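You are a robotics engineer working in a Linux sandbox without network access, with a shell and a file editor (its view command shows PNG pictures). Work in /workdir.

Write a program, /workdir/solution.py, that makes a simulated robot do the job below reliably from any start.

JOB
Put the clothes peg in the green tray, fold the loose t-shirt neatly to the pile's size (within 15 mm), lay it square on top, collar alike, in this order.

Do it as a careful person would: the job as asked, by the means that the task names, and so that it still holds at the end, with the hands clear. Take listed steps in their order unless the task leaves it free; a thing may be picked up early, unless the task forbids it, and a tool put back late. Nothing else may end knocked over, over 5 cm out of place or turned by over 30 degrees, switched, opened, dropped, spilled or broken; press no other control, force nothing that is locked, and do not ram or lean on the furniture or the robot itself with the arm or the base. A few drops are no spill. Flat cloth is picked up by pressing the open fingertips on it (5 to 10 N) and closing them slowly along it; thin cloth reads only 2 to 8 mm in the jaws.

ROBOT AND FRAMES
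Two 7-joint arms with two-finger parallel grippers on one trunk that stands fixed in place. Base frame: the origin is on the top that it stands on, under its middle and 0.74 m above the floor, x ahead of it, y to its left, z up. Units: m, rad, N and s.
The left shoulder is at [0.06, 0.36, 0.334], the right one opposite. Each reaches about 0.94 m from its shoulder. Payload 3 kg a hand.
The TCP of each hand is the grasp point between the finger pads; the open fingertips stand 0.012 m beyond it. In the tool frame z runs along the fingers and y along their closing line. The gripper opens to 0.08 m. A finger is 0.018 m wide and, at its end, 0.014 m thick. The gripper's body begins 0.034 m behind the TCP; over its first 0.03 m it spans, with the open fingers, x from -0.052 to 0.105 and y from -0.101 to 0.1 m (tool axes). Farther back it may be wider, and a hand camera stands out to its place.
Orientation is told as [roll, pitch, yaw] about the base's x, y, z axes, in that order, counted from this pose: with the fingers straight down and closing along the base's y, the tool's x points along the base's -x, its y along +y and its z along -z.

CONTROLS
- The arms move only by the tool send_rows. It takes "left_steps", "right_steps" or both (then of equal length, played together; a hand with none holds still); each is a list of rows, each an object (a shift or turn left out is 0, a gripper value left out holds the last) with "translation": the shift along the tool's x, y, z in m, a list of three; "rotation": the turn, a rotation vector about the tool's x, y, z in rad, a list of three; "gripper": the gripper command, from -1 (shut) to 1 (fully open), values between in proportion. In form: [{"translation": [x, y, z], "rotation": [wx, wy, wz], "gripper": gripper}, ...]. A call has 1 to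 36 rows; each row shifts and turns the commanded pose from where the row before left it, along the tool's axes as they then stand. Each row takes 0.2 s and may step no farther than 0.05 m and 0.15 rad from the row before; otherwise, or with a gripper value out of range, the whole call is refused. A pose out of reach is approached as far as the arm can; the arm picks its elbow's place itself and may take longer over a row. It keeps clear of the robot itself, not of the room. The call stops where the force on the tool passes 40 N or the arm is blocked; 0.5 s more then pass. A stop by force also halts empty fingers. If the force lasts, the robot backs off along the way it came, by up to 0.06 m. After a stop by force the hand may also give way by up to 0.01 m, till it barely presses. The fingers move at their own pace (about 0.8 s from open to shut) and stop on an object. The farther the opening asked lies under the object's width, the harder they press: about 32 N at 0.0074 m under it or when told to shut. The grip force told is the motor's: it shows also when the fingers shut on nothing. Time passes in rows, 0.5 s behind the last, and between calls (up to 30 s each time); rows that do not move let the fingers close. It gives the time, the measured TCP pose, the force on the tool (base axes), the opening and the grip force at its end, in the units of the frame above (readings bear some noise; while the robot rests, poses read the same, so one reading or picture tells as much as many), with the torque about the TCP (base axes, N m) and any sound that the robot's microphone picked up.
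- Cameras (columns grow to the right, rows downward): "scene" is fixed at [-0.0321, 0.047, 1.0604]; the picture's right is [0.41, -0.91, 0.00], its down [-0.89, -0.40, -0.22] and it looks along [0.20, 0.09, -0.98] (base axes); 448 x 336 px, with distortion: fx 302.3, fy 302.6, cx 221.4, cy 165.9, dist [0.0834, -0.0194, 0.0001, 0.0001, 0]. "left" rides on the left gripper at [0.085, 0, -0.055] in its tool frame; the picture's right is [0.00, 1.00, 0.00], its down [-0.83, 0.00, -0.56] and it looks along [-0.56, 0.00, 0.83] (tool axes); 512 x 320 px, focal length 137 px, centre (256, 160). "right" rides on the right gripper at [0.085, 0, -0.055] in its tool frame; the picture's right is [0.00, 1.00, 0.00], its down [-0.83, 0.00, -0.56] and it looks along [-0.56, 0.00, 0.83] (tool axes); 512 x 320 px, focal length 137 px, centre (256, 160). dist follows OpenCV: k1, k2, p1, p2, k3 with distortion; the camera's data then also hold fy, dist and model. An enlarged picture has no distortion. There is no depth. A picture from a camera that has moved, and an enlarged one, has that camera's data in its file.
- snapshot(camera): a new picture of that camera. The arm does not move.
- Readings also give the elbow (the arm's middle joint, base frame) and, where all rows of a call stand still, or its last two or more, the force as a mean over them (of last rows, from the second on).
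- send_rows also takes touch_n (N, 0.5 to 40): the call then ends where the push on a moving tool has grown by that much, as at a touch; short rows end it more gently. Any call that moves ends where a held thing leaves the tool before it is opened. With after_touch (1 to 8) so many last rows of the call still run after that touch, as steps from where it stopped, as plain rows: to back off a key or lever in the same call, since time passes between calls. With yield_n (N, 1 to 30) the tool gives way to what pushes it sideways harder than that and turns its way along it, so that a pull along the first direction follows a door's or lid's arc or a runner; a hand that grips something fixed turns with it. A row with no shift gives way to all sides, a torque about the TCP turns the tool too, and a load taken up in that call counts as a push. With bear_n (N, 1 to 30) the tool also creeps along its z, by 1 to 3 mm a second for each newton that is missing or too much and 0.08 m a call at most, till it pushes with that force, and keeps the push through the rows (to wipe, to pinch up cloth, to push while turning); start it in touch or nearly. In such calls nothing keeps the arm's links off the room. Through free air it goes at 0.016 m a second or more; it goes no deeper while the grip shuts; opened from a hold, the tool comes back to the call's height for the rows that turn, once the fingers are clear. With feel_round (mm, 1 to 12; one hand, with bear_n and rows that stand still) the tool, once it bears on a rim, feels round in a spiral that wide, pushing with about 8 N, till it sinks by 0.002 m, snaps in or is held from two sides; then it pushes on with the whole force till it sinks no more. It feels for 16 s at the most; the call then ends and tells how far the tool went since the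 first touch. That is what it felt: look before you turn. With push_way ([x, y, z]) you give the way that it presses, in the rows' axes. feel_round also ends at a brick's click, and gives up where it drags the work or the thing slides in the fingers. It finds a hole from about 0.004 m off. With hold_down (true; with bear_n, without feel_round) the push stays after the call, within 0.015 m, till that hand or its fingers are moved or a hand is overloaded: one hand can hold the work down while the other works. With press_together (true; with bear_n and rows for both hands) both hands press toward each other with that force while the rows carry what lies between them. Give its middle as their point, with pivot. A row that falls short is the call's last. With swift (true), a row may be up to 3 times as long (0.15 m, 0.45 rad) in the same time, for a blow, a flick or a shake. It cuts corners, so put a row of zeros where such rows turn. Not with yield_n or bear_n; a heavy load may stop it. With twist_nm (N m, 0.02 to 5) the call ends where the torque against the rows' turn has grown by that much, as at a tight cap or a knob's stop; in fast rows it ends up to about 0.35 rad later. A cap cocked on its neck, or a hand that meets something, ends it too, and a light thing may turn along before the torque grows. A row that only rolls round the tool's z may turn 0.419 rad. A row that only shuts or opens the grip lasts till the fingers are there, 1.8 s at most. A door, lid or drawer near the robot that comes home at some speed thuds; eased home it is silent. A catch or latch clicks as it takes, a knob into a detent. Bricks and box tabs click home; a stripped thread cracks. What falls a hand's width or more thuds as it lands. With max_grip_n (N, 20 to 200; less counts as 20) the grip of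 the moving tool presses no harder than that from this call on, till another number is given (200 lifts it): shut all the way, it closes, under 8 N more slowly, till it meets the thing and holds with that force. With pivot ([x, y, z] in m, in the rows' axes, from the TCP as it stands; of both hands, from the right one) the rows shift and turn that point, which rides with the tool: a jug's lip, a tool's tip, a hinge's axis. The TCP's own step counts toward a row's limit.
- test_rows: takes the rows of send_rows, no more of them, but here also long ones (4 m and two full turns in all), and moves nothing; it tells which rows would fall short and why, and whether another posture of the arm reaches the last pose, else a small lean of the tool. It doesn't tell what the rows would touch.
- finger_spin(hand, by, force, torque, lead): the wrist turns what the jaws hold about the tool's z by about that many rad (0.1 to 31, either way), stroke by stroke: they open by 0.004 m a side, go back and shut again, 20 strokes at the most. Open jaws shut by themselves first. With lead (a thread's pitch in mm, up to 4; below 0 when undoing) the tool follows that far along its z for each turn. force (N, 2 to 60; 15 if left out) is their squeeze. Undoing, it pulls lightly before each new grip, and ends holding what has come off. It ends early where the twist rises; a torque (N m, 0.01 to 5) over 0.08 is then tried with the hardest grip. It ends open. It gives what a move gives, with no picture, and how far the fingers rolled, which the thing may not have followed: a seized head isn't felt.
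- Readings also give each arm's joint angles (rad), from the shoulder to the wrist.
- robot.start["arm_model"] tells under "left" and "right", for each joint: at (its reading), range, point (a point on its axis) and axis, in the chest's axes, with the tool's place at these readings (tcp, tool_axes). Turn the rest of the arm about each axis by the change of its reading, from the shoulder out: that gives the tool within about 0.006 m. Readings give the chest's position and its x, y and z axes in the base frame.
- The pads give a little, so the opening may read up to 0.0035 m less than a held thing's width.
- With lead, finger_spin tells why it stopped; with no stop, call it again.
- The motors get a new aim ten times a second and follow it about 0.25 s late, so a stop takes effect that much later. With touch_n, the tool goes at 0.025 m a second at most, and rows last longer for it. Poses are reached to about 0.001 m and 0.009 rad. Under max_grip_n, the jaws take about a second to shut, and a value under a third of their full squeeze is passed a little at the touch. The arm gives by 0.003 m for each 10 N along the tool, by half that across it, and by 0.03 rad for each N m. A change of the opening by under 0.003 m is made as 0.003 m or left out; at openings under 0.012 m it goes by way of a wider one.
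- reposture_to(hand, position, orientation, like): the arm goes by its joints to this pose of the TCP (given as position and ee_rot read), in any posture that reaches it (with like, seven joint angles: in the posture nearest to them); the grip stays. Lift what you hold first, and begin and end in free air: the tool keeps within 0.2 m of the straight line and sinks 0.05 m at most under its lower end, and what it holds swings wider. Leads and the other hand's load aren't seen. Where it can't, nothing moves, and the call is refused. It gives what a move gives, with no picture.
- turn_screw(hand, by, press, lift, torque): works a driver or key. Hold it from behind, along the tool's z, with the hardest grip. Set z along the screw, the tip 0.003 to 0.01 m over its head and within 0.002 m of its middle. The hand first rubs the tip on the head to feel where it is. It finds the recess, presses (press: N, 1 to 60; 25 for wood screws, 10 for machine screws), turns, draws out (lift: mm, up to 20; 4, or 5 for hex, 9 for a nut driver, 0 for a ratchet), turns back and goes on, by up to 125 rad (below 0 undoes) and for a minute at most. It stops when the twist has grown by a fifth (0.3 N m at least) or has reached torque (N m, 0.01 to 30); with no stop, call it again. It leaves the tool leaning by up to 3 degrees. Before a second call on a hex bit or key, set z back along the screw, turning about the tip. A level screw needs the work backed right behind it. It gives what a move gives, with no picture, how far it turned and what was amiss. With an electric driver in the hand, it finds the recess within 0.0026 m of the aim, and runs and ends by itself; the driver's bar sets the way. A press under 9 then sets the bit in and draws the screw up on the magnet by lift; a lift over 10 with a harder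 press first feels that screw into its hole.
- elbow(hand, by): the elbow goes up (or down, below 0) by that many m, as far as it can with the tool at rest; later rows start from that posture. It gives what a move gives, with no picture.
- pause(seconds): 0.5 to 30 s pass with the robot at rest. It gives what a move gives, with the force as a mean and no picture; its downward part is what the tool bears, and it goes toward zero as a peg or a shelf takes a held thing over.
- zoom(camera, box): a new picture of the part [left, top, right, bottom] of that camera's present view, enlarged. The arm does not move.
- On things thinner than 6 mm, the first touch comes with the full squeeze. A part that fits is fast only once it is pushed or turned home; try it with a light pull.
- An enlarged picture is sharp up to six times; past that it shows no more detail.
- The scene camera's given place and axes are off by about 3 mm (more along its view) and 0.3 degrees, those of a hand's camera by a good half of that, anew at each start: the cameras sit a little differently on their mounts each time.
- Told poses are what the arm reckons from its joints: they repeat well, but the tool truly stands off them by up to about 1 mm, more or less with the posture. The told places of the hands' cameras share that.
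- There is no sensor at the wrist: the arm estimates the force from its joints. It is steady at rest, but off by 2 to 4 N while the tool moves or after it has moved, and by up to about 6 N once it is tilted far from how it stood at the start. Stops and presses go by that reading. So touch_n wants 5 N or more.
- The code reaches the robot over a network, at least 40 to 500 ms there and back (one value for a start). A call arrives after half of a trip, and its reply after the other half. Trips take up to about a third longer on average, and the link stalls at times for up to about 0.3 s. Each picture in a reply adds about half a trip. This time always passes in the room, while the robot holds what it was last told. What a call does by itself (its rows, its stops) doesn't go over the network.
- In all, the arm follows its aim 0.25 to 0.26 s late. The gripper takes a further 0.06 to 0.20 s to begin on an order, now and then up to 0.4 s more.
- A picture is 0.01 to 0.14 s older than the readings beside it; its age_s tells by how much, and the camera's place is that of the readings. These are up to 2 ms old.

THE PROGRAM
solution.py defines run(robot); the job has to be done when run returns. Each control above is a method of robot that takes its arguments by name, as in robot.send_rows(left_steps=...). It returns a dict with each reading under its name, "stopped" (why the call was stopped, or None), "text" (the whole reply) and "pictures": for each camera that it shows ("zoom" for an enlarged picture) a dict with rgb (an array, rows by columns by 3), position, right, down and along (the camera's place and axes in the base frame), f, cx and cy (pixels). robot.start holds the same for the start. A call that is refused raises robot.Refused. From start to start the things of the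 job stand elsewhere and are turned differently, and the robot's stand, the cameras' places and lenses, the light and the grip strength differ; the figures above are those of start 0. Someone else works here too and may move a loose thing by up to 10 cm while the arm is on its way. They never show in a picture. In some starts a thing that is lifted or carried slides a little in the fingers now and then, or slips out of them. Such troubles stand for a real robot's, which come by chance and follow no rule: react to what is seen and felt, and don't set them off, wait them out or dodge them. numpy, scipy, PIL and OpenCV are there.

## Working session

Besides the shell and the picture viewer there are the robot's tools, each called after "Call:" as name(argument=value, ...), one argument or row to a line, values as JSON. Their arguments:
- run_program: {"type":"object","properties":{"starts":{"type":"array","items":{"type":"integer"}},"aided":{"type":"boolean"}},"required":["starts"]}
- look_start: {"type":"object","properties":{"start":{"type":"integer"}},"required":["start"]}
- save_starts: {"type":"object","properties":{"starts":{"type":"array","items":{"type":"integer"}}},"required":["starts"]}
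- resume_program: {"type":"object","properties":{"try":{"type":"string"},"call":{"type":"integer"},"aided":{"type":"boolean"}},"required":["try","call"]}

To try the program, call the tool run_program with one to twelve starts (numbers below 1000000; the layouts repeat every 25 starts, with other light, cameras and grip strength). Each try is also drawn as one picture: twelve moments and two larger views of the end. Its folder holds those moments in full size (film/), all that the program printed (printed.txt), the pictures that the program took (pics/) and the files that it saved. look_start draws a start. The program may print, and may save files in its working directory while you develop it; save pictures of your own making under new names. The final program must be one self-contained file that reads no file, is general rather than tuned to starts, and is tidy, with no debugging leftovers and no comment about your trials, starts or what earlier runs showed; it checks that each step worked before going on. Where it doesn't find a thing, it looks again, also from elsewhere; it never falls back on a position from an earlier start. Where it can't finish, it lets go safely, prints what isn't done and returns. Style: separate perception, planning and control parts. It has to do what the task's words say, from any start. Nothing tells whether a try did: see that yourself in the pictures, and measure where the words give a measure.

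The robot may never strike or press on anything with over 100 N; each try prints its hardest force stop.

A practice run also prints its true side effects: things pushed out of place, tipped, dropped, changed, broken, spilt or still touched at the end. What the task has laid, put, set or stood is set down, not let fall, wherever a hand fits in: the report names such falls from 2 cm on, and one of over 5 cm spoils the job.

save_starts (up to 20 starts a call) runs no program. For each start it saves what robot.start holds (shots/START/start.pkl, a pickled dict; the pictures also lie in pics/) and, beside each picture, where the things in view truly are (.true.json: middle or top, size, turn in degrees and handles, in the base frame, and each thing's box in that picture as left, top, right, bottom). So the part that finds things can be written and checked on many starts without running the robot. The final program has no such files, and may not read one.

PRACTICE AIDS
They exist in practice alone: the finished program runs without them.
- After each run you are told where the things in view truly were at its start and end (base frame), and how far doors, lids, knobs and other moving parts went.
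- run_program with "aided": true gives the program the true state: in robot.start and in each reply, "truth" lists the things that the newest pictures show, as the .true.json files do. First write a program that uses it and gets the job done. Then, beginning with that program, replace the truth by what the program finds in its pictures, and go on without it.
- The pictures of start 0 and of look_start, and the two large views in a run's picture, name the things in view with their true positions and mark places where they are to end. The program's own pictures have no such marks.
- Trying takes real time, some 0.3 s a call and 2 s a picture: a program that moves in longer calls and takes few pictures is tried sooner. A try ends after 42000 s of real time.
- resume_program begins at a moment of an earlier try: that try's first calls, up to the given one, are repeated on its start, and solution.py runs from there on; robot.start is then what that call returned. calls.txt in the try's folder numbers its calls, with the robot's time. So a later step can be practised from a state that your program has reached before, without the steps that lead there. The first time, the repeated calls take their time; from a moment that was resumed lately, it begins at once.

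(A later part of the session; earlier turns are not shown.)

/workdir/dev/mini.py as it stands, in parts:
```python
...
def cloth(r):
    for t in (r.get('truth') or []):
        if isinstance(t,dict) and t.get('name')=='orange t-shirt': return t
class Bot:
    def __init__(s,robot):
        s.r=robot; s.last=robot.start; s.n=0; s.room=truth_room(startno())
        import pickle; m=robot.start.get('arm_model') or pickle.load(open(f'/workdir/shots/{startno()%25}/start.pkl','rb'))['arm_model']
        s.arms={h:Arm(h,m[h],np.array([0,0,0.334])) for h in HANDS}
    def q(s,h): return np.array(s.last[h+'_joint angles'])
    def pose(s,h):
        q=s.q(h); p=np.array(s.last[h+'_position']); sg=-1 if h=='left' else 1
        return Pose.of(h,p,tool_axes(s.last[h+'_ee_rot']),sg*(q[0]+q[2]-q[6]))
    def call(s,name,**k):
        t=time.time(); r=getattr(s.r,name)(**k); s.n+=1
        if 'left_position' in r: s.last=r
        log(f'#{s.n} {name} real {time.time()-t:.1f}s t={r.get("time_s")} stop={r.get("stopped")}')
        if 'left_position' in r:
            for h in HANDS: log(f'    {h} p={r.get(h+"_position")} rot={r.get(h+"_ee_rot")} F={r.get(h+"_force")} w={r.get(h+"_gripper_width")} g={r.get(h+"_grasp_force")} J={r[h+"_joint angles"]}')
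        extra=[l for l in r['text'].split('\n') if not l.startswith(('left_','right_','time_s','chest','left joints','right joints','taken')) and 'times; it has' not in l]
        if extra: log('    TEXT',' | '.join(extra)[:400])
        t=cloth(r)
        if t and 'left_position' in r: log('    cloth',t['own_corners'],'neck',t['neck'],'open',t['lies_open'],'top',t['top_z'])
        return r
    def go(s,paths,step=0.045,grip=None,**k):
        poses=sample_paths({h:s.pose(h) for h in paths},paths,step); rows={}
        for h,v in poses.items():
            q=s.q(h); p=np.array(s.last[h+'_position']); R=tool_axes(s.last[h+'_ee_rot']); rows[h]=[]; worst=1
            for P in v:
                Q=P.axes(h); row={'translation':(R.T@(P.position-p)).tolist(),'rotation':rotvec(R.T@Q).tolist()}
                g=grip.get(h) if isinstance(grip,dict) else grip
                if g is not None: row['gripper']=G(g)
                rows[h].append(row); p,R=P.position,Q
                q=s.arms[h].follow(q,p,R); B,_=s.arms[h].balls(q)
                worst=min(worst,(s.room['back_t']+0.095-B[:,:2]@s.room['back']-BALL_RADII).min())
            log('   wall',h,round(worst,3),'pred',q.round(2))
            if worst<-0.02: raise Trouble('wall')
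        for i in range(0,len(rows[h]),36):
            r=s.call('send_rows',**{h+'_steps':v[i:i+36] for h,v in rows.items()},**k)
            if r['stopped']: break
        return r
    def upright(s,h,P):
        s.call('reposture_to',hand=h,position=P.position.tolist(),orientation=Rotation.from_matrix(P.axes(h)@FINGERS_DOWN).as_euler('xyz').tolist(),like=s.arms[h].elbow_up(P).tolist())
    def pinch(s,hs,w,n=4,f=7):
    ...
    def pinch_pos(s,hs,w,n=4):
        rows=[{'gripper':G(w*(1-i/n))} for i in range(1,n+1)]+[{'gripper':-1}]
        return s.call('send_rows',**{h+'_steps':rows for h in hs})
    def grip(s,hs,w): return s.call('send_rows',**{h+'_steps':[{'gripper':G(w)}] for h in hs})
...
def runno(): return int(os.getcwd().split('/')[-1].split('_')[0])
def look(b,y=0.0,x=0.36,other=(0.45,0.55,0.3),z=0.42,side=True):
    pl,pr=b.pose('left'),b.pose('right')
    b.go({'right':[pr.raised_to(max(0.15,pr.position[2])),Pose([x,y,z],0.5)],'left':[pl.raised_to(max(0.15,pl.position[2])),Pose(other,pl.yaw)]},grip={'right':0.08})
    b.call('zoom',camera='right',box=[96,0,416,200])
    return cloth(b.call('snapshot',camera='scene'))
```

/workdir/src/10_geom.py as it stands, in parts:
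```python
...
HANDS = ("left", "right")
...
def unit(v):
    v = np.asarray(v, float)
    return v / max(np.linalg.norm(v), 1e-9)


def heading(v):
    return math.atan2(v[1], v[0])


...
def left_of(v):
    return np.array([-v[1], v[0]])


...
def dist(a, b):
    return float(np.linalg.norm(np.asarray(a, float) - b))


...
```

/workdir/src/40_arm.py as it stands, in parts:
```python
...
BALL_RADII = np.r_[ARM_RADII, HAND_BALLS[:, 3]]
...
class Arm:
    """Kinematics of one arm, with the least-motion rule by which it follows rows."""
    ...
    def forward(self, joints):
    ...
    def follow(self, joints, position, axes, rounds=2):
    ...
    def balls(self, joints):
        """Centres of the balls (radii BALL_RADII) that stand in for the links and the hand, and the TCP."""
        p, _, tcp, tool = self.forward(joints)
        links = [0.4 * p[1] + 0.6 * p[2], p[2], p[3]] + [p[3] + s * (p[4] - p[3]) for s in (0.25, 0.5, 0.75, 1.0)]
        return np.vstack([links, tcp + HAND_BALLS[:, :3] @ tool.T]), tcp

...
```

Call:
resume_program(
  try="008_start55",
  call=17,
  aided=true,
)

```text
start 55: the program crashed; ended at 59 s after 4 calls; force stops 0; side effects: stall tee is still touched; picture: runs/009_start55/film.png
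truly, at the start (base frame, m): clothes peg middle [0.226, -0.018, 0.007], turned -17.0 degrees; green tray top [0.161, 0.589, 0.004], turned -179.0 degrees; orange t-shirt middle [0.403, 0.226, 0.022], its own corners (two of the hem, then the upper outer ends) [[0.438, 0.27, 0.003], [0.402, 0.219, 0.002], [0.346, 0.267, 0.001], [0.494, 0.143, 0.002]], the middle of its top edge [0.378, 0.174, 0.002], 22% lying open; folded orange t-shirt middle [0.473, 0.506, 0.031], turned 91.0 degrees; folded orange t-shirt middle [0.462, 0.514, 0.01], turned 88.0 degrees; green tray middle [0.161, 0.589, 0.014], turned 91.0 degrees
truly, at the end (base frame, m): clothes peg middle [0.203, 0.007, 0.007], turned -10.0 degrees; green tray top [0.161, 0.589, 0.004], turned -179.0 degrees; orange t-shirt middle [0.309, 0.029, 0.007], its own corners (two of the hem, then the upper outer ends) [[0.503, 0.165, 0.002], [0.47, -0.153, 0.007], [0.195, -0.186, 0.009], [0.221, 0.267, 0.004]], the middle of its top edge [0.277, 0.032, 0.017], 73% lying open; folded orange t-shirt middle [0.473, 0.506, 0.031], turned 91.0 degrees; folded orange t-shirt middle [0.462, 0.514, 0.01], turned 88.0 degrees
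Traceback (most recent call last):
  File "solution.py", line 297, in run
    b.go({'left':[P([x,h+0.02,z],-1.57) for x,z in pts],'right':[P([x,-h+0.02,z],1.57) for x,z in pts]},step=0.035)
    ~~~~^^^^^^^^^^^^^^^^^^^^^^^^^^^^^^^^^^^^^^^^^^^^^^^^^^^^^^^^^^^^^^^^^^^^^^^^^^^^^^^^^^^^^^^^^^^^^^^^^^^^^^^^^^^
  File "solution.py", line 261, in go
    if worst<-0.02: raise Trouble('wall')
                    ^^^^^^^^^^^^^^^^^^^^^
<run_path>.Trouble: wall
```

```bash
cd /workdir; cat runs/009_start55/log.txt | cut -c1-260; cat runs/009_start55/calls.txt | tail -8
```

```text
#1 snapshot real 0.5s t=None stop=None
   wall left 0.147 pred [-0.19  0.58  0.53  2.34 -0.78  0.4  -0.66]
   wall right 0.072 pred [-1.89 -0.58  2.53  2.39  0.92  0.41 -1.62]
#2 send_rows real 5.2s t=55.4 stop=None
    left p=[0.4996, 0.1465, 0.0216] rot=[-0.005, 0.0, -1.676] F=[-1.3, 0.2, -0.6] w=0.0347 g=0.1 J=[-0.166, 0.571, 0.51, 2.34, -0.752, 0.394, -0.688]
    right p=[0.4699, -0.1333, 0.0207] rot=[0.002, -0.004, 1.469] F=[-1.5, -0.3, -0.3] w=0.0355 g=0.1 J=[-1.861, -0.597, 2.506, 2.382, 0.956, 0.426, -1.646]
    cloth [[0.516, 0.162, 0.002], [0.483, -0.154, 0.003], [0.192, -0.18, 0.009], [0.209, 0.262, 0.004]] neck [0.267, 0.035, 0.015] open 0.75 top 0.036
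   wall left 0.324 pred [-0.15  0.59  0.49  2.34 -0.78  0.38 -0.67]
   wall right 0.252 pred [-1.87 -0.61  2.52  2.38  0.97  0.42 -1.66]
#3 send_rows real 8.9s t=56.9 stop=None
    left p=[0.4995, 0.1467, 0.0159] rot=[0.007, -0.002, -1.674] F=[-2.1, 1.9, -0.4] w=0.0347 g=0.1 J=[-0.143, 0.581, 0.48, 2.339, -0.782, 0.368, -0.661]
    right p=[0.4703, -0.136, 0.0152] rot=[0.0, 0.0, 1.47] F=[-0.6, -0.7, 2.6] w=0.0346 g=0.0 J=[-1.871, -0.613, 2.517, 2.377, 0.97, 0.419, -1.658]
    cloth [[0.516, 0.162, 0.001], [0.484, -0.155, 0.004], [0.192, -0.181, 0.009], [0.209, 0.262, 0.004]] neck [0.268, 0.035, 0.015] open 0.75 top 0.036
#4 send_rows real 17.8s t=59.4 stop=None
    left p=[0.4994, 0.1467, 0.0159] rot=[0.007, -0.002, -1.674] F=[-1.9, 1.8, -0.2] w=0.0036 g=31.4 J=[-0.143, 0.581, 0.482, 2.339, -0.78, 0.37, -0.663]
    right p=[0.4699, -0.1359, 0.0153] rot=[0.005, 0.0, 1.468] F=[-1.5, 1.2, 3.2] w=0.0038 g=33.6 J=[-1.869, -0.613, 2.515, 2.377, 0.967, 0.426, -1.656]
    cloth [[0.503, 0.165, 0.002], [0.47, -0.153, 0.007], [0.195, -0.186, 0.009], [0.221, 0.267, 0.004]] neck [0.277, 0.032, 0.017] open 0.73 top 0.034
   wall left -0.029 pred [-2.14 -0.73  2.55  2.07  0.76  0.57 -1.71]
14 37.5 s send_rows
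15 45.6 s send_rows
16 47.3 s send_rows
17 51.0 s send_rows
18 51.2 s snapshot
19 55.4 s send_rows
20 56.9 s send_rows
21 59.4 s send_rows
```

```bash
cd /workdir; cat > dev/exp.py <<'E'
def run(robot):
    b=Bot(robot); P=Pose
    t=cloth(b.call('snapshot',camera='scene')); oc=np.array(t['own_corners'])[:,:2]
    hl,hr=(oc[0],oc[1]) if oc[0,1]>oc[1,1] else (oc[1],oc[0])
    u=unit(hl-hr); n=left_of(u)
    gl,gr=hl-0.017*u+0.015*n,hr+0.017*u+0.015*n
    yl,yr=heading(-u),heading(u)
    b.upright('right',P([*gr,0.15],yr)); b.upright('left',P([*gl,0.15],yl))
    b.go({'left':[P([*gl,0.022],yl),P([*gl,0.015],yl)],'right':[P([*gr,0.022],yr),P([*gr,0.015],yr)]},grip=0.035)
    b.pinch_pos(HANDS,0.035)
    h=dist(gl,gr)/2-0.005
    pts=[(0.42,0.25),(0.30,0.47),(0.19,0.47),(0.19,0.41),(0.54,0.06),(0.59,0.025)]
    b.go({'left':[P([x,h+0.02,z],-1.57) for x,z in pts],'right':[P([x,-h+0.02,z],1.57) for x,z in pts]},step=0.035)
    b.grip(HANDS,0.04)
    look(b)
E
cat > dev/fake.py <<'E'
import os,sys,pickle
def fake_run(start,truth,state=None):
    os.makedirs(f'/tmp/999_start{start}',exist_ok=True); os.chdir(f'/tmp/999_start{start}')
    g={}; exec(open('/workdir/solution.py').read(),g); np=g['np']
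    S=pickle.load(open(f'/workdir/shots/{start%25}/start.pkl','rb'))
    arms={h:g['Arm'](h,S['arm_model'][h],np.array([0,0,0.334])) for h in g['HANDS']}
    class R:
        Refused=Exception
        def __init__(s):
            s.q=state or {h:np.array(S[h+'_joint angles']) for h in arms}; s.start=s.rep()
        def rep(s):
            r=dict(text='',stopped=None,truth=[dict(name='orange t-shirt',lies_open=0,top_z=0,**truth)])
            for h in arms:
                _,_,p,A=arms[h].forward(s.q[h]); r[h+'_position']=p.round(4); r[h+'_ee_rot']=g['Rotation'].from_matrix(A@g['FINGERS_DOWN']).as_euler('xyz').round(3); r[h+'_joint angles']=s.q[h].round(3); r[h+'_force']=[0,0,0]; r[h+'_gripper_width']=0.003
            return r
        def send_rows(s,**k):
            for h in arms:
                _,_,p,A=arms[h].forward(s.q[h])
                for row in k.get(h+'_steps',[]):
                    p=p+A@np.array(row.get('translation',[0,0,0])); A=A@g['Rotation'].from_rotvec(row.get('rotation',[0,0,0])).as_matrix(); s.q[h]=arms[h].follow(s.q[h],p,A)
            return s.rep()
        def reposture_to(s,hand,position,orientation,like): s.q[hand]=np.array(like); return s.rep()
        def snapshot(s,**k): return s.rep()
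        zoom=pause=snapshot
    try: g['run'](R())
    except Exception as e: print('EXC',repr(e))
    print(''.join(l for l in open('log.txt') if 'wall' in l or l.startswith('#')))
E
cat src/10_geom.py src/40_arm.py dev/mini.py dev/exp.py > solution.py
python -c "
import sys; sys.path.insert(0,'dev')
from fake import *
fake_run(55,dict(own_corners=[[0.516, 0.162, 0.002], [0.483, -0.154, 0.004], [0.192, -0.18, 0.009], [0.209, 0.262, 0.004]],neck=[0,0,0]))"
```

```text
#1 snapshot real 0.0s t=None stop=None
#2 reposture_to real 0.0s t=None stop=None
#3 reposture_to real 0.0s t=None stop=None
   wall left 0.261 pred [ 0.45  0.5   0.    2.39 -0.    0.26 -1.22]
   wall right 0.252 pred [ 0.5   0.47 -0.    2.46  0.    0.22 -0.97]
#4 send_rows real 0.0s t=None stop=None
#5 send_rows real 0.0s t=None stop=None
   wall left 0.091 pred [ 0.37  0.6  -0.    2.12  0.    0.42 -1.2 ]
   wall right 0.095 pred [ 0.41  0.63  0.02  2.06 -0.03  0.45 -1.12]
#6 send_rows real 0.0s t=None stop=None
#7 send_rows real 0.0s t=None stop=None
#8 send_rows real 0.0s t=None stop=None
   wall right 0.155 pred [ 0.63 -0.3   0.22  2.16  0.07  1.28  0.32]
   wall left 0.128 pred [-0.05 -0.33 -0.39  2.48 -0.15  0.97 -1.91]
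#9 send_rows real 0.0s t=None stop=None
#10 zoom real 0.0s t=None stop=None
#11 snapshot real 0.0s t=None stop=None
```

```bash
cd /workdir; python - <<'E'
s=open('dev/exp.py').read()
s=s.replace("    b.go({'left':[P([x,h+0.02,z]","    if runno()%2: pts=[(0.42,0.25),(0.30,0.49),(0.17,0.49),(0.17,0.46),(0.27,0.39),(0.45,0.22),(0.56,0.07),(0.60,0.025)]\n    b.go({'left':[P([x,h+0.02,z]")
open('dev/exp.py','w').write(s)
E
cat src/10_geom.py src/40_arm.py dev/mini.py dev/exp.py > solution.py
```

```text
(no output)
```

Call:
resume_program(
  try="008_start55",
  call=17,
  aided=true,
)

```text
start 55: the program ran to its end; ended at 73 s after 11 calls; force stops 0; side effects: none; picture: runs/010_start55/film.png
truly, at the start (base frame, m): clothes peg middle [0.226, -0.018, 0.007], turned -17.0 degrees; green tray top [0.161, 0.589, 0.004], turned -179.0 degrees; orange t-shirt middle [0.403, 0.226, 0.022], its own corners (two of the hem, then the upper outer ends) [[0.438, 0.27, 0.003], [0.402, 0.219, 0.002], [0.346, 0.267, 0.001], [0.494, 0.143, 0.002]], the middle of its top edge [0.378, 0.174, 0.002], 22% lying open; folded orange t-shirt middle [0.473, 0.506, 0.031], turned 91.0 degrees; folded orange t-shirt middle [0.462, 0.514, 0.01], turned 88.0 degrees; green tray middle [0.161, 0.589, 0.014], turned 91.0 degrees
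truly, at the end (base frame, m): clothes peg middle [0.202, 0.01, 0.007], turned -6.0 degrees; green tray top [0.161, 0.589, 0.004], turned -179.0 degrees; orange t-shirt middle [0.266, 0.149, 0.018], its own corners (two of the hem, then the upper outer ends) [[0.166, 0.27, 0.038], [0.235, 0.253, 0.026], [0.239, -0.074, 0.014], [0.291, 0.194, 0.002]], the middle of its top edge [0.237, 0.041, 0.002], 28% lying open; folded orange t-shirt middle [0.473, 0.506, 0.031], turned 91.0 degrees; folded orange t-shirt middle [0.462, 0.514, 0.01], turned 88.0 degrees; green tray middle [0.161, 0.589, 0.014], turned 91.0 degrees
```

Call:
resume_program(
  try="008_start55",
  call=17,
  aided=true,
)

```text
start 55: the program ran to its end; ended at 71 s after 10 calls; force stops 0; side effects: none; picture: runs/011_start55/film.png
truly, at the start (base frame, m): clothes peg middle [0.226, -0.018, 0.007], turned -17.0 degrees; green tray top [0.161, 0.589, 0.004], turned -179.0 degrees; orange t-shirt middle [0.403, 0.226, 0.022], its own corners (two of the hem, then the upper outer ends) [[0.438, 0.27, 0.003], [0.402, 0.219, 0.002], [0.346, 0.267, 0.001], [0.494, 0.143, 0.002]], the middle of its top edge [0.378, 0.174, 0.002], 22% lying open; folded orange t-shirt middle [0.473, 0.506, 0.031], turned 91.0 degrees; folded orange t-shirt middle [0.462, 0.514, 0.01], turned 88.0 degrees; green tray middle [0.161, 0.589, 0.014], turned 91.0 degrees
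truly, at the end (base frame, m): clothes peg middle [0.202, 0.008, 0.007], turned -8.0 degrees; green tray top [0.161, 0.589, 0.004], turned -179.0 degrees; orange t-shirt middle [0.252, 0.073, 0.022], its own corners (two of the hem, then the upper outer ends) [[0.203, 0.083, 0.033], [0.183, -0.072, 0.002], [0.285, -0.113, 0.011], [0.296, 0.205, 0.017]], the middle of its top edge [0.258, 0.089, 0.002], 27% lying open; folded orange t-shirt middle [0.473, 0.506, 0.031], turned 91.0 degrees; folded orange t-shirt middle [0.462, 0.514, 0.01], turned 88.0 degrees; green tray middle [0.161, 0.589, 0.014], turned 91.0 degrees
```

```bash
cd /workdir; ls -l --time-style=full-iso runs/01[01]_start55/{solution.py,log.txt}; grep '^#' runs/010_start55/log.txt
```

```text
-rw-r--r-- 1 agent agent  4619 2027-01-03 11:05:26.872435656 +0000 runs/010_start55/log.txt
-rw-r--r-- 1 agent agent 13524 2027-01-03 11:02:59.523848620 +0000 runs/010_start55/solution.py
-rw-r--r-- 1 agent agent  4553 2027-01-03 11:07:22.660441192 +0000 runs/011_start55/log.txt
-rw-r--r-- 1 agent agent 13524 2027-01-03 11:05:44.962072902 +0000 runs/011_start55/solution.py
#1 snapshot real 0.8s t=None stop=None
#2 reposture_to real 2.5s t=54.0 stop=None
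#3 reposture_to real 2.8s t=57.3 stop=None
#4 send_rows real 7.5s t=58.8 stop=None
#5 send_rows real 32.9s t=61.3 stop=None
#6 send_rows real 52.9s t=66.0 stop=None
#7 send_rows real 7.4s t=67.3 stop=None
#8 send_rows real 10.7s t=69.0 stop=None
#9 send_rows real 5.9s t=72.5 stop=None
#10 zoom real 0.7s t=None stop=None
#11 snapshot real 0.6s t=None stop=None
```

```bash
cd /workdir; cut -c1-330 runs/010_start55/log.txt | sed -n 8,40p; echo; cut -c1-330 runs/011_start55/log.txt | sed -n 14,32p
```

```text
    right p=[0.4693, -0.1359, 0.1498] rot=[-0.004, -0.002, 1.469] F=[-0.6, 0.1, 1.8] w=0.0796 g=0.0 J=[0.487, 0.084, 0.014, 2.515, -0.003, 0.539, -0.967]
    cloth [[0.516, 0.162, 0.002], [0.483, -0.154, 0.004], [0.192, -0.18, 0.009], [0.209, 0.262, 0.004]] neck [0.267, 0.035, 0.015] open 0.75 top 0.036
   wall left 0.261 pred [ 0.42  0.5   0.02  2.39 -0.05  0.26 -1.19]
   wall right 0.252 pred [ 0.49  0.47  0.01  2.46 -0.01  0.22 -0.95]
#4 send_rows real 7.5s t=58.8 stop=None
    left p=[0.4992, 0.1461, 0.0152] rot=[-0.002, 0.0, -1.674] F=[0.8, 1.5, 0.2] w=0.0347 g=0.1 J=[0.454, 0.496, 0.0, 2.388, 0.002, 0.26, -1.222]
    right p=[0.4697, -0.1352, 0.0155] rot=[0.004, 0.003, 1.469] F=[-2.1, -0.6, 1.2] w=0.0355 g=0.0 J=[0.483, 0.466, 0.012, 2.454, -0.03, 0.227, -0.946]
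    cloth [[0.514, 0.165, 0.001], [0.482, -0.155, 0.002], [0.192, -0.18, 0.009], [0.209, 0.262, 0.004]] neck [0.267, 0.035, 0.015] open 0.75 top 0.036
#5 send_rows real 32.9s t=61.3 stop=None
    left p=[0.4989, 0.1461, 0.015] rot=[-0.004, 0.0, -1.674] F=[0.6, 1.4, 1.2] w=0.0038 g=27.6 J=[0.452, 0.497, 0.002, 2.388, 0.002, 0.262, -1.222]
    right p=[0.4697, -0.135, 0.0156] rot=[0.004, 0.004, 1.468] F=[-2.9, -0.3, 2.5] w=0.0034 g=41.5 J=[0.483, 0.464, 0.014, 2.454, -0.028, 0.227, -0.942]
    cloth [[0.503, 0.167, 0.003], [0.469, -0.152, 0.003], [0.195, -0.186, 0.009], [0.221, 0.267, 0.004]] neck [0.277, 0.033, 0.017] open 0.73 top 0.034
   wall left 0.09 pred [ 0.37  0.6   0.    2.12 -0.    0.42 -1.2 ]
   wall right 0.092 pred [ 0.38  0.63  0.05  2.06 -0.06  0.45 -1.1 ]
#6 send_rows real 52.9s t=66.0 stop=None
    left p=[0.2233, 0.1592, 0.4686] rot=[-0.38, 0.429, -1.658] F=[-3.1, 2.3, -0.5] w=0.0036 g=27.6 J=[0.611, -0.565, 0.211, 2.218, 0.045, 2.04, -0.808]
    right p=[0.2174, -0.1173, 0.4699] rot=[0.253, 0.366, 1.609] F=[0.3, 1.2, 0.0] w=0.0034 g=41.2 J=[0.648, -0.562, 0.258, 2.201, 0.08, 1.929, -0.714]
    TEXT left hand out of reach, approached as far as the arm can: row 19 (row 19: the arm would meet the other arm; short by 0.008 m and 0.035 rad)
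    cloth [[0.222, 0.183, 0.467], [0.216, -0.138, 0.464], [0.212, -0.166, 0.144], [0.23, 0.181, 0.147]] neck [0.157, 0.021, 0.07] open 0.21 top 0.474
#7 send_rows real 7.4s t=67.3 stop=None
    left p=[0.2731, 0.1864, 0.3954] rot=[-0.381, 0.421, -1.656] F=[-2.9, -9.0, 0.9] w=0.0036 g=27.0 J=[0.574, -0.518, 0.143, 2.379, -0.038, 1.826, -0.895]
    right p=[0.2751, -0.139, 0.4002] rot=[0.255, 0.363, 1.613] F=[-2.1, 11.0, 1.3] w=0.0034 g=40.9 J=[0.607, -0.501, 0.195, 2.342, 0.0, 1.724, -0.806]
    cloth [[0.272, 0.21, 0.393], [0.274, -0.159, 0.394], [0.3, -0.166, 0.085], [0.307, 0.18, 0.081]] neck [0.228, 0.016, 0.016] open 0.14 top 0.404
#8 send_rows real 10.7s t=69.0 stop=None
    left p=[0.273, 0.1863, 0.3953] rot=[-0.384, 0.421, -1.658] F=[-1.7, 0.5, 0.5] w=0.0396 g=0.1 J=[0.574, -0.517, 0.143, 2.379, -0.038, 1.827, -0.897]
    right p=[0.2756, -0.1393, 0.399] rot=[0.262, 0.363, 1.616] F=[-2.7, 0.8, 0.8] w=0.0394 g=0.0 J=[0.607, -0.497, 0.194, 2.342, 0.0, 1.724, -0.81]
    cloth [[0.166, 0.271, 0.038], [0.235, 0.253, 0.026], [0.239, -0.074, 0.014], [0.291, 0.194, 0.002]] neck [0.237, 0.041, 0.002] open 0.28 top 0.065
   wall right 0.09 pred [ 0.4  -0.32  0.42  2.15  0.13  1.28  0.27]
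   wall left 0.058 pred [ 0.29 -0.4  -0.71  2.48 -0.31  1.   -1.79]
#9 send_rows real 5.9s t=72.5 stop=None
    left p=[0.4507, 0.5538, 0.3037] rot=[0.005, 0.005, -1.578] F=[-1.1, 0.5, 0.1] w=0.0396 g=0.0 J=[0.274, -0.4, -0.702, 2.47, -0.307, 1.0, -1.796]
    right p=[0.3601, -0.002, 0.4207] rot=[-0.012, -0.005, 0.496] F=[-2.0, 0.0, 0.8] w=0.0796 g=0.1 J=[0.401, -0.325, 0.421, 2.159, 0.122, 1.281, 0.272]
    cloth [[0.166, 0.27, 0.038], [0.235, 0.253, 0.026], [0.239, -0.074, 0.014], [0.291, 0.194, 0.002]] neck [0.237, 0.041, 0.002] open 0.28 top 0.064

    right p=[0.4697, -0.1352, 0.0155] rot=[0.004, 0.003, 1.469] F=[-2.1, -0.6, 1.2] w=0.0355 g=0.0 J=[0.483, 0.466, 0.012, 2.454, -0.03, 0.227, -0.946]
    cloth [[0.514, 0.165, 0.001], [0.482, -0.155, 0.002], [0.192, -0.18, 0.009], [0.209, 0.262, 0.004]] neck [0.267, 0.035, 0.015] open 0.75 top 0.036
#5 send_rows real 20.2s t=61.3 stop=None
    left p=[0.4989, 0.1461, 0.015] rot=[-0.004, 0.0, -1.674] F=[0.6, 1.4, 1.2] w=0.0038 g=27.6 J=[0.452, 0.497, 0.002, 2.388, 0.002, 0.262, -1.222]
    right p=[0.4697, -0.135, 0.0156] rot=[0.004, 0.004, 1.468] F=[-2.9, -0.3, 2.5] w=0.0034 g=41.5 J=[0.483, 0.464, 0.014, 2.454, -0.028, 0.227, -0.942]
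    cloth [[0.503, 0.167, 0.003], [0.469, -0.152, 0.003], [0.195, -0.186, 0.009], [0.221, 0.267, 0.004]] neck [0.277, 0.033, 0.017] open 0.73 top 0.034
   wall left 0.09 pred [ 0.38  0.62 -0.02  2.08  0.03  0.44 -1.23]
   wall right 0.091 pred [ 0.4   0.65  0.02  2.02 -0.03  0.47 -1.13]
#6 send_rows real 40.1s t=65.9 stop=stopped in row 20 (left hand): the arm was blocked (arm near the other arm); the commanded pose is now the measured one
    left p=[0.2359, 0.16, 0.4889] rot=[-0.354, 0.389, -1.639] F=[-3.0, 2.0, -1.1] w=0.0036 g=27.6 J=[0.6, -0.56, 0.187, 2.162, 0.037, 2.049, -0.826]
    right p=[0.2379, -0.1184, 0.4906] rot=[0.223, 0.307, 1.597] F=[-1.2, 1.8, -0.4] w=0.0034 g=41.2 J=[0.632, -0.56, 0.225, 2.149, 0.068, 1.916, -0.75]
    TEXT left hand out of reach, approached as far as the arm can: row 19 (row 19: the arm would meet the other arm; short by 0.012 m and 0.035 rad) | right hand out of reach, approached as far as the arm can: row 19 (row 19: the arm would meet the other arm; short by 0.012 m and 0.035 rad) | stops so far: 1 | stopped in row 20 
    cloth [[0.235, 0.184, 0.486], [0.237, -0.138, 0.483], [0.219, -0.173, 0.16], [0.238, 0.194, 0.17]] neck [0.146, 0.021, 0.096] open 0.25 top 0.493
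#7 send_rows real 9.5s t=67.2 stop=None
    left p=[0.2362, 0.1599, 0.4886] rot=[-0.354, 0.389, -1.639] F=[-3.1, 2.3, -0.7] w=0.0396 g=0.0 J=[0.6, -0.56, 0.187, 2.162, 0.037, 2.049, -0.826]
    right p=[0.2383, -0.1183, 0.4903] rot=[0.223, 0.307, 1.597] F=[-2.1, 2.1, -0.5] w=0.0405 g=0.1 J=[0.632, -0.559, 0.225, 2.149, 0.068, 1.915, -0.75]
    TEXT stops so far: 1
    cloth [[0.203, 0.083, 0.033], [0.183, -0.072, 0.002], [0.285, -0.113, 0.011], [0.296, 0.205, 0.017]] neck [0.258, 0.089, 0.002] open 0.27 top 0.08
   wall right 0.079 pred [ 0.36 -0.32  0.46  2.15  0.15  1.28  0.25]
```

View /workdir/runs/010_start55/film.png

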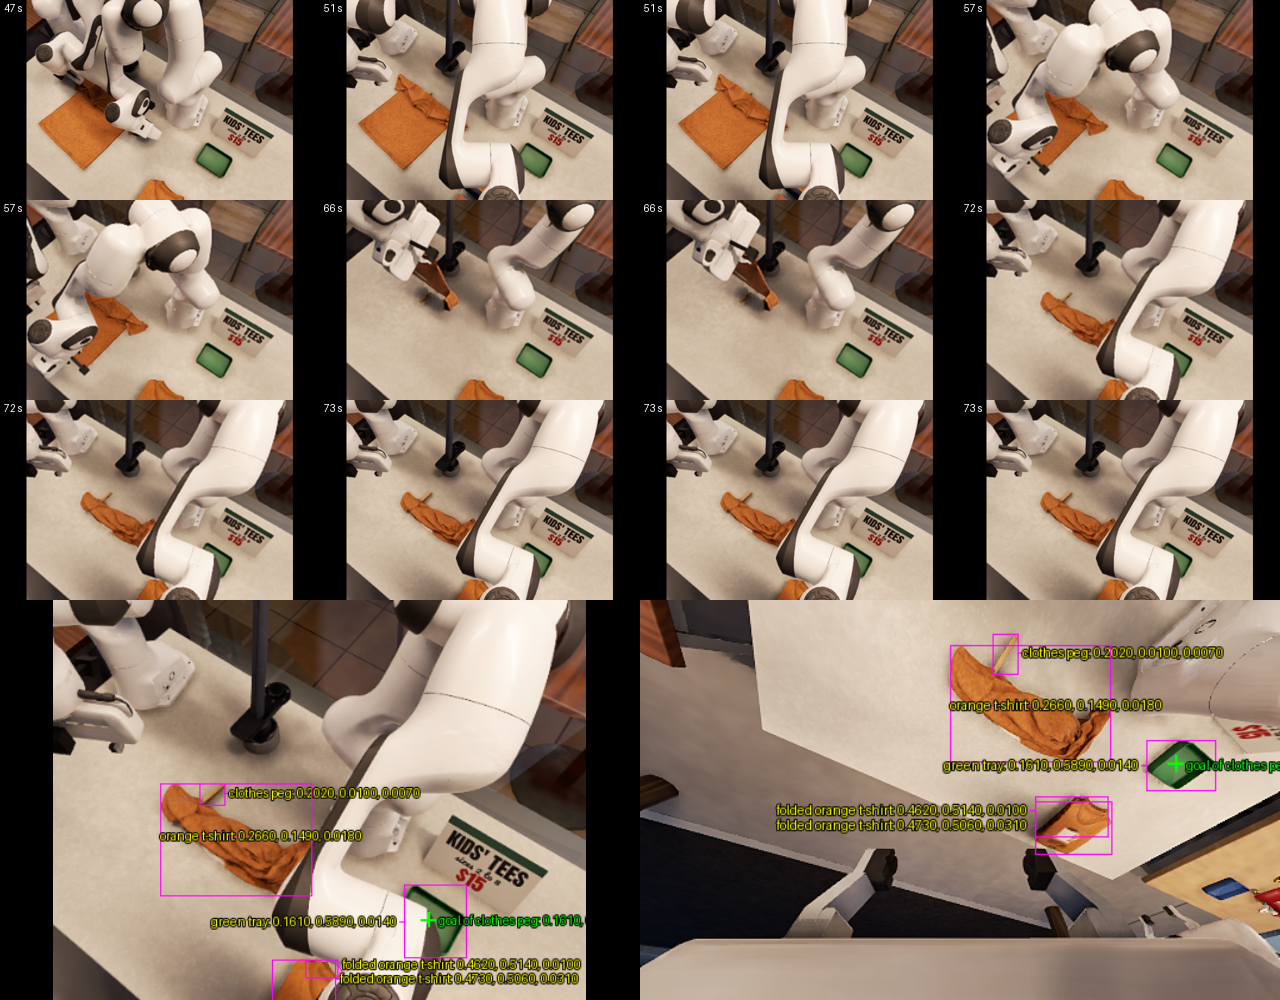

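```bash
cd /workdir; cat > /tmp/c.py <<'E'
import pickle
exec(open('src/10_geom.py').read()); exec(open('src/40_arm.py').read())
S=pickle.load(open('shots/5/start.pkl','rb')); A={h:Arm(h,S['arm_model'][h],np.array([0,0,0.334])) for h in HANDS}
np.set_printoptions(precision=3,suppress=True,linewidth=160)
print(A['left'].limits.T)
for ql,qr in [([0.611, -0.565, 0.211, 2.218, 0.045, 2.04, -0.808],[0.648, -0.562, 0.258, 2.201, 0.08, 1.929, -0.714]),([0.6, -0.56, 0.187, 2.162, 0.037, 2.049, -0.826],[0.632, -0.56, 0.225, 2.149, 0.068, 1.916, -0.75])]:
    a,_=A['left'].balls(ql); b,_=A['right'].balls(qr)
    D=np.linalg.norm(a[:,None]-b[None],axis=2)-BALL_RADII[:,None]-BALL_RADII
    print(D.min(),np.unravel_index(D.argmin(),D.shape))
print(a); print(b)
p,ax,t,T=A['left'].forward(np.zeros(7)); print(p,ax,t,T)
print(S['arm_model']['left'].keys()); print(S.keys())
E
python /tmp/c.py; grep -h "would" runs/00[2-6]*/{log,printed}.txt 2>/dev/null | cut -c1-420 | awk 'NR%12==1' | head -14
```

```text
[[-2.862 -1.728 -2.862  0.105 -2.862 -0.576 -3.648]
 [ 2.862  1.728  2.862  3.037  2.862  3.124  2.077]]
-0.009497822559938363 (np.int64(12), np.int64(12))
0.011868107503958253 (np.int64(12), np.int64(12))
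[[-0.023  0.417  0.495]
 [-0.079  0.455  0.602]
 [-0.03   0.403  0.645]
 [ 0.039  0.336  0.662]
 [ 0.108  0.268  0.678]
 [ 0.177  0.2    0.695]
 [ 0.246  0.132  0.712]
 [ 0.261  0.132  0.554]
 [ 0.32   0.138  0.529]
 [ 0.198  0.129  0.57 ]
 [ 0.262  0.209  0.576]
 [ 0.282  0.107  0.61 ]
 [ 0.307  0.077  0.68 ]]
[[-0.021 -0.42   0.495]
 [-0.076 -0.459  0.602]
 [-0.031 -0.404  0.644]
 [ 0.033 -0.332  0.662]
 [ 0.097 -0.26   0.68 ]
 [ 0.161 -0.187  0.697]
 [ 0.225 -0.115  0.715]
 [ 0.254 -0.096  0.56 ]
 [ 0.189 -0.095  0.569]
 [ 0.316 -0.1    0.542]
 [ 0.253 -0.175  0.575]
 [ 0.268 -0.076  0.621]
 [ 0.285 -0.052  0.695]]
[[ 0.06   0.36   0.334]
 [ 0.06   0.36   0.334]
 [ 0.06   0.36   0.65 ]
 [ 0.143  0.36   0.65 ]
 [ 0.06   0.36   1.034]
 [ 0.06   0.36   1.034]
 [-0.028  0.36   1.141]] [[ 0.  0. -1.]
 [-0.  1.  0.]
 [ 0. -0. -1.]
 [-0.  1.  0.]
 [ 0.  0. -1.]
 [-0.  1. -0.]
 [ 0.  0. -1.]] [-0.028  0.36   1.241] [[ 1. -0. -0.]
 [ 0.  1. -0.]
 [ 0.  0.  1.]]
dict_keys(['at', 'range', 'point', 'axis', 'slides', 'tcp', 'tool_axes'])
dict_keys(['stopped', 'text', 'time_s', 'left_position', 'left_ee_rot', 'left_force', 'left_wrist_torque', 'left_gripper_width', 'left_grasp_force', 'left_joint angles', 'left_elbow', 'right_position', 'right_ee_rot', 'right_force', 'right_wrist_torque', 'right_gripper_width', 'right_grasp_force', 'right_joint angles', 'right_elbow', 'chest position', 'chest axes', 'pictures', 'arm_model'])
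TEST left [0.09, 0, 0.015] [0. 0. 0.] left hand would fall short: row 1, 2 (row 1: the arm would meet the robot's body; short by 0.008 m and 0.052 rad; no clear posture reaches the last pose from here; it does with the tool turned by [0.0, 0.524, 0.0] rad about the base axes) ['stopped', 'left hand would fall short', 'pictures']
```

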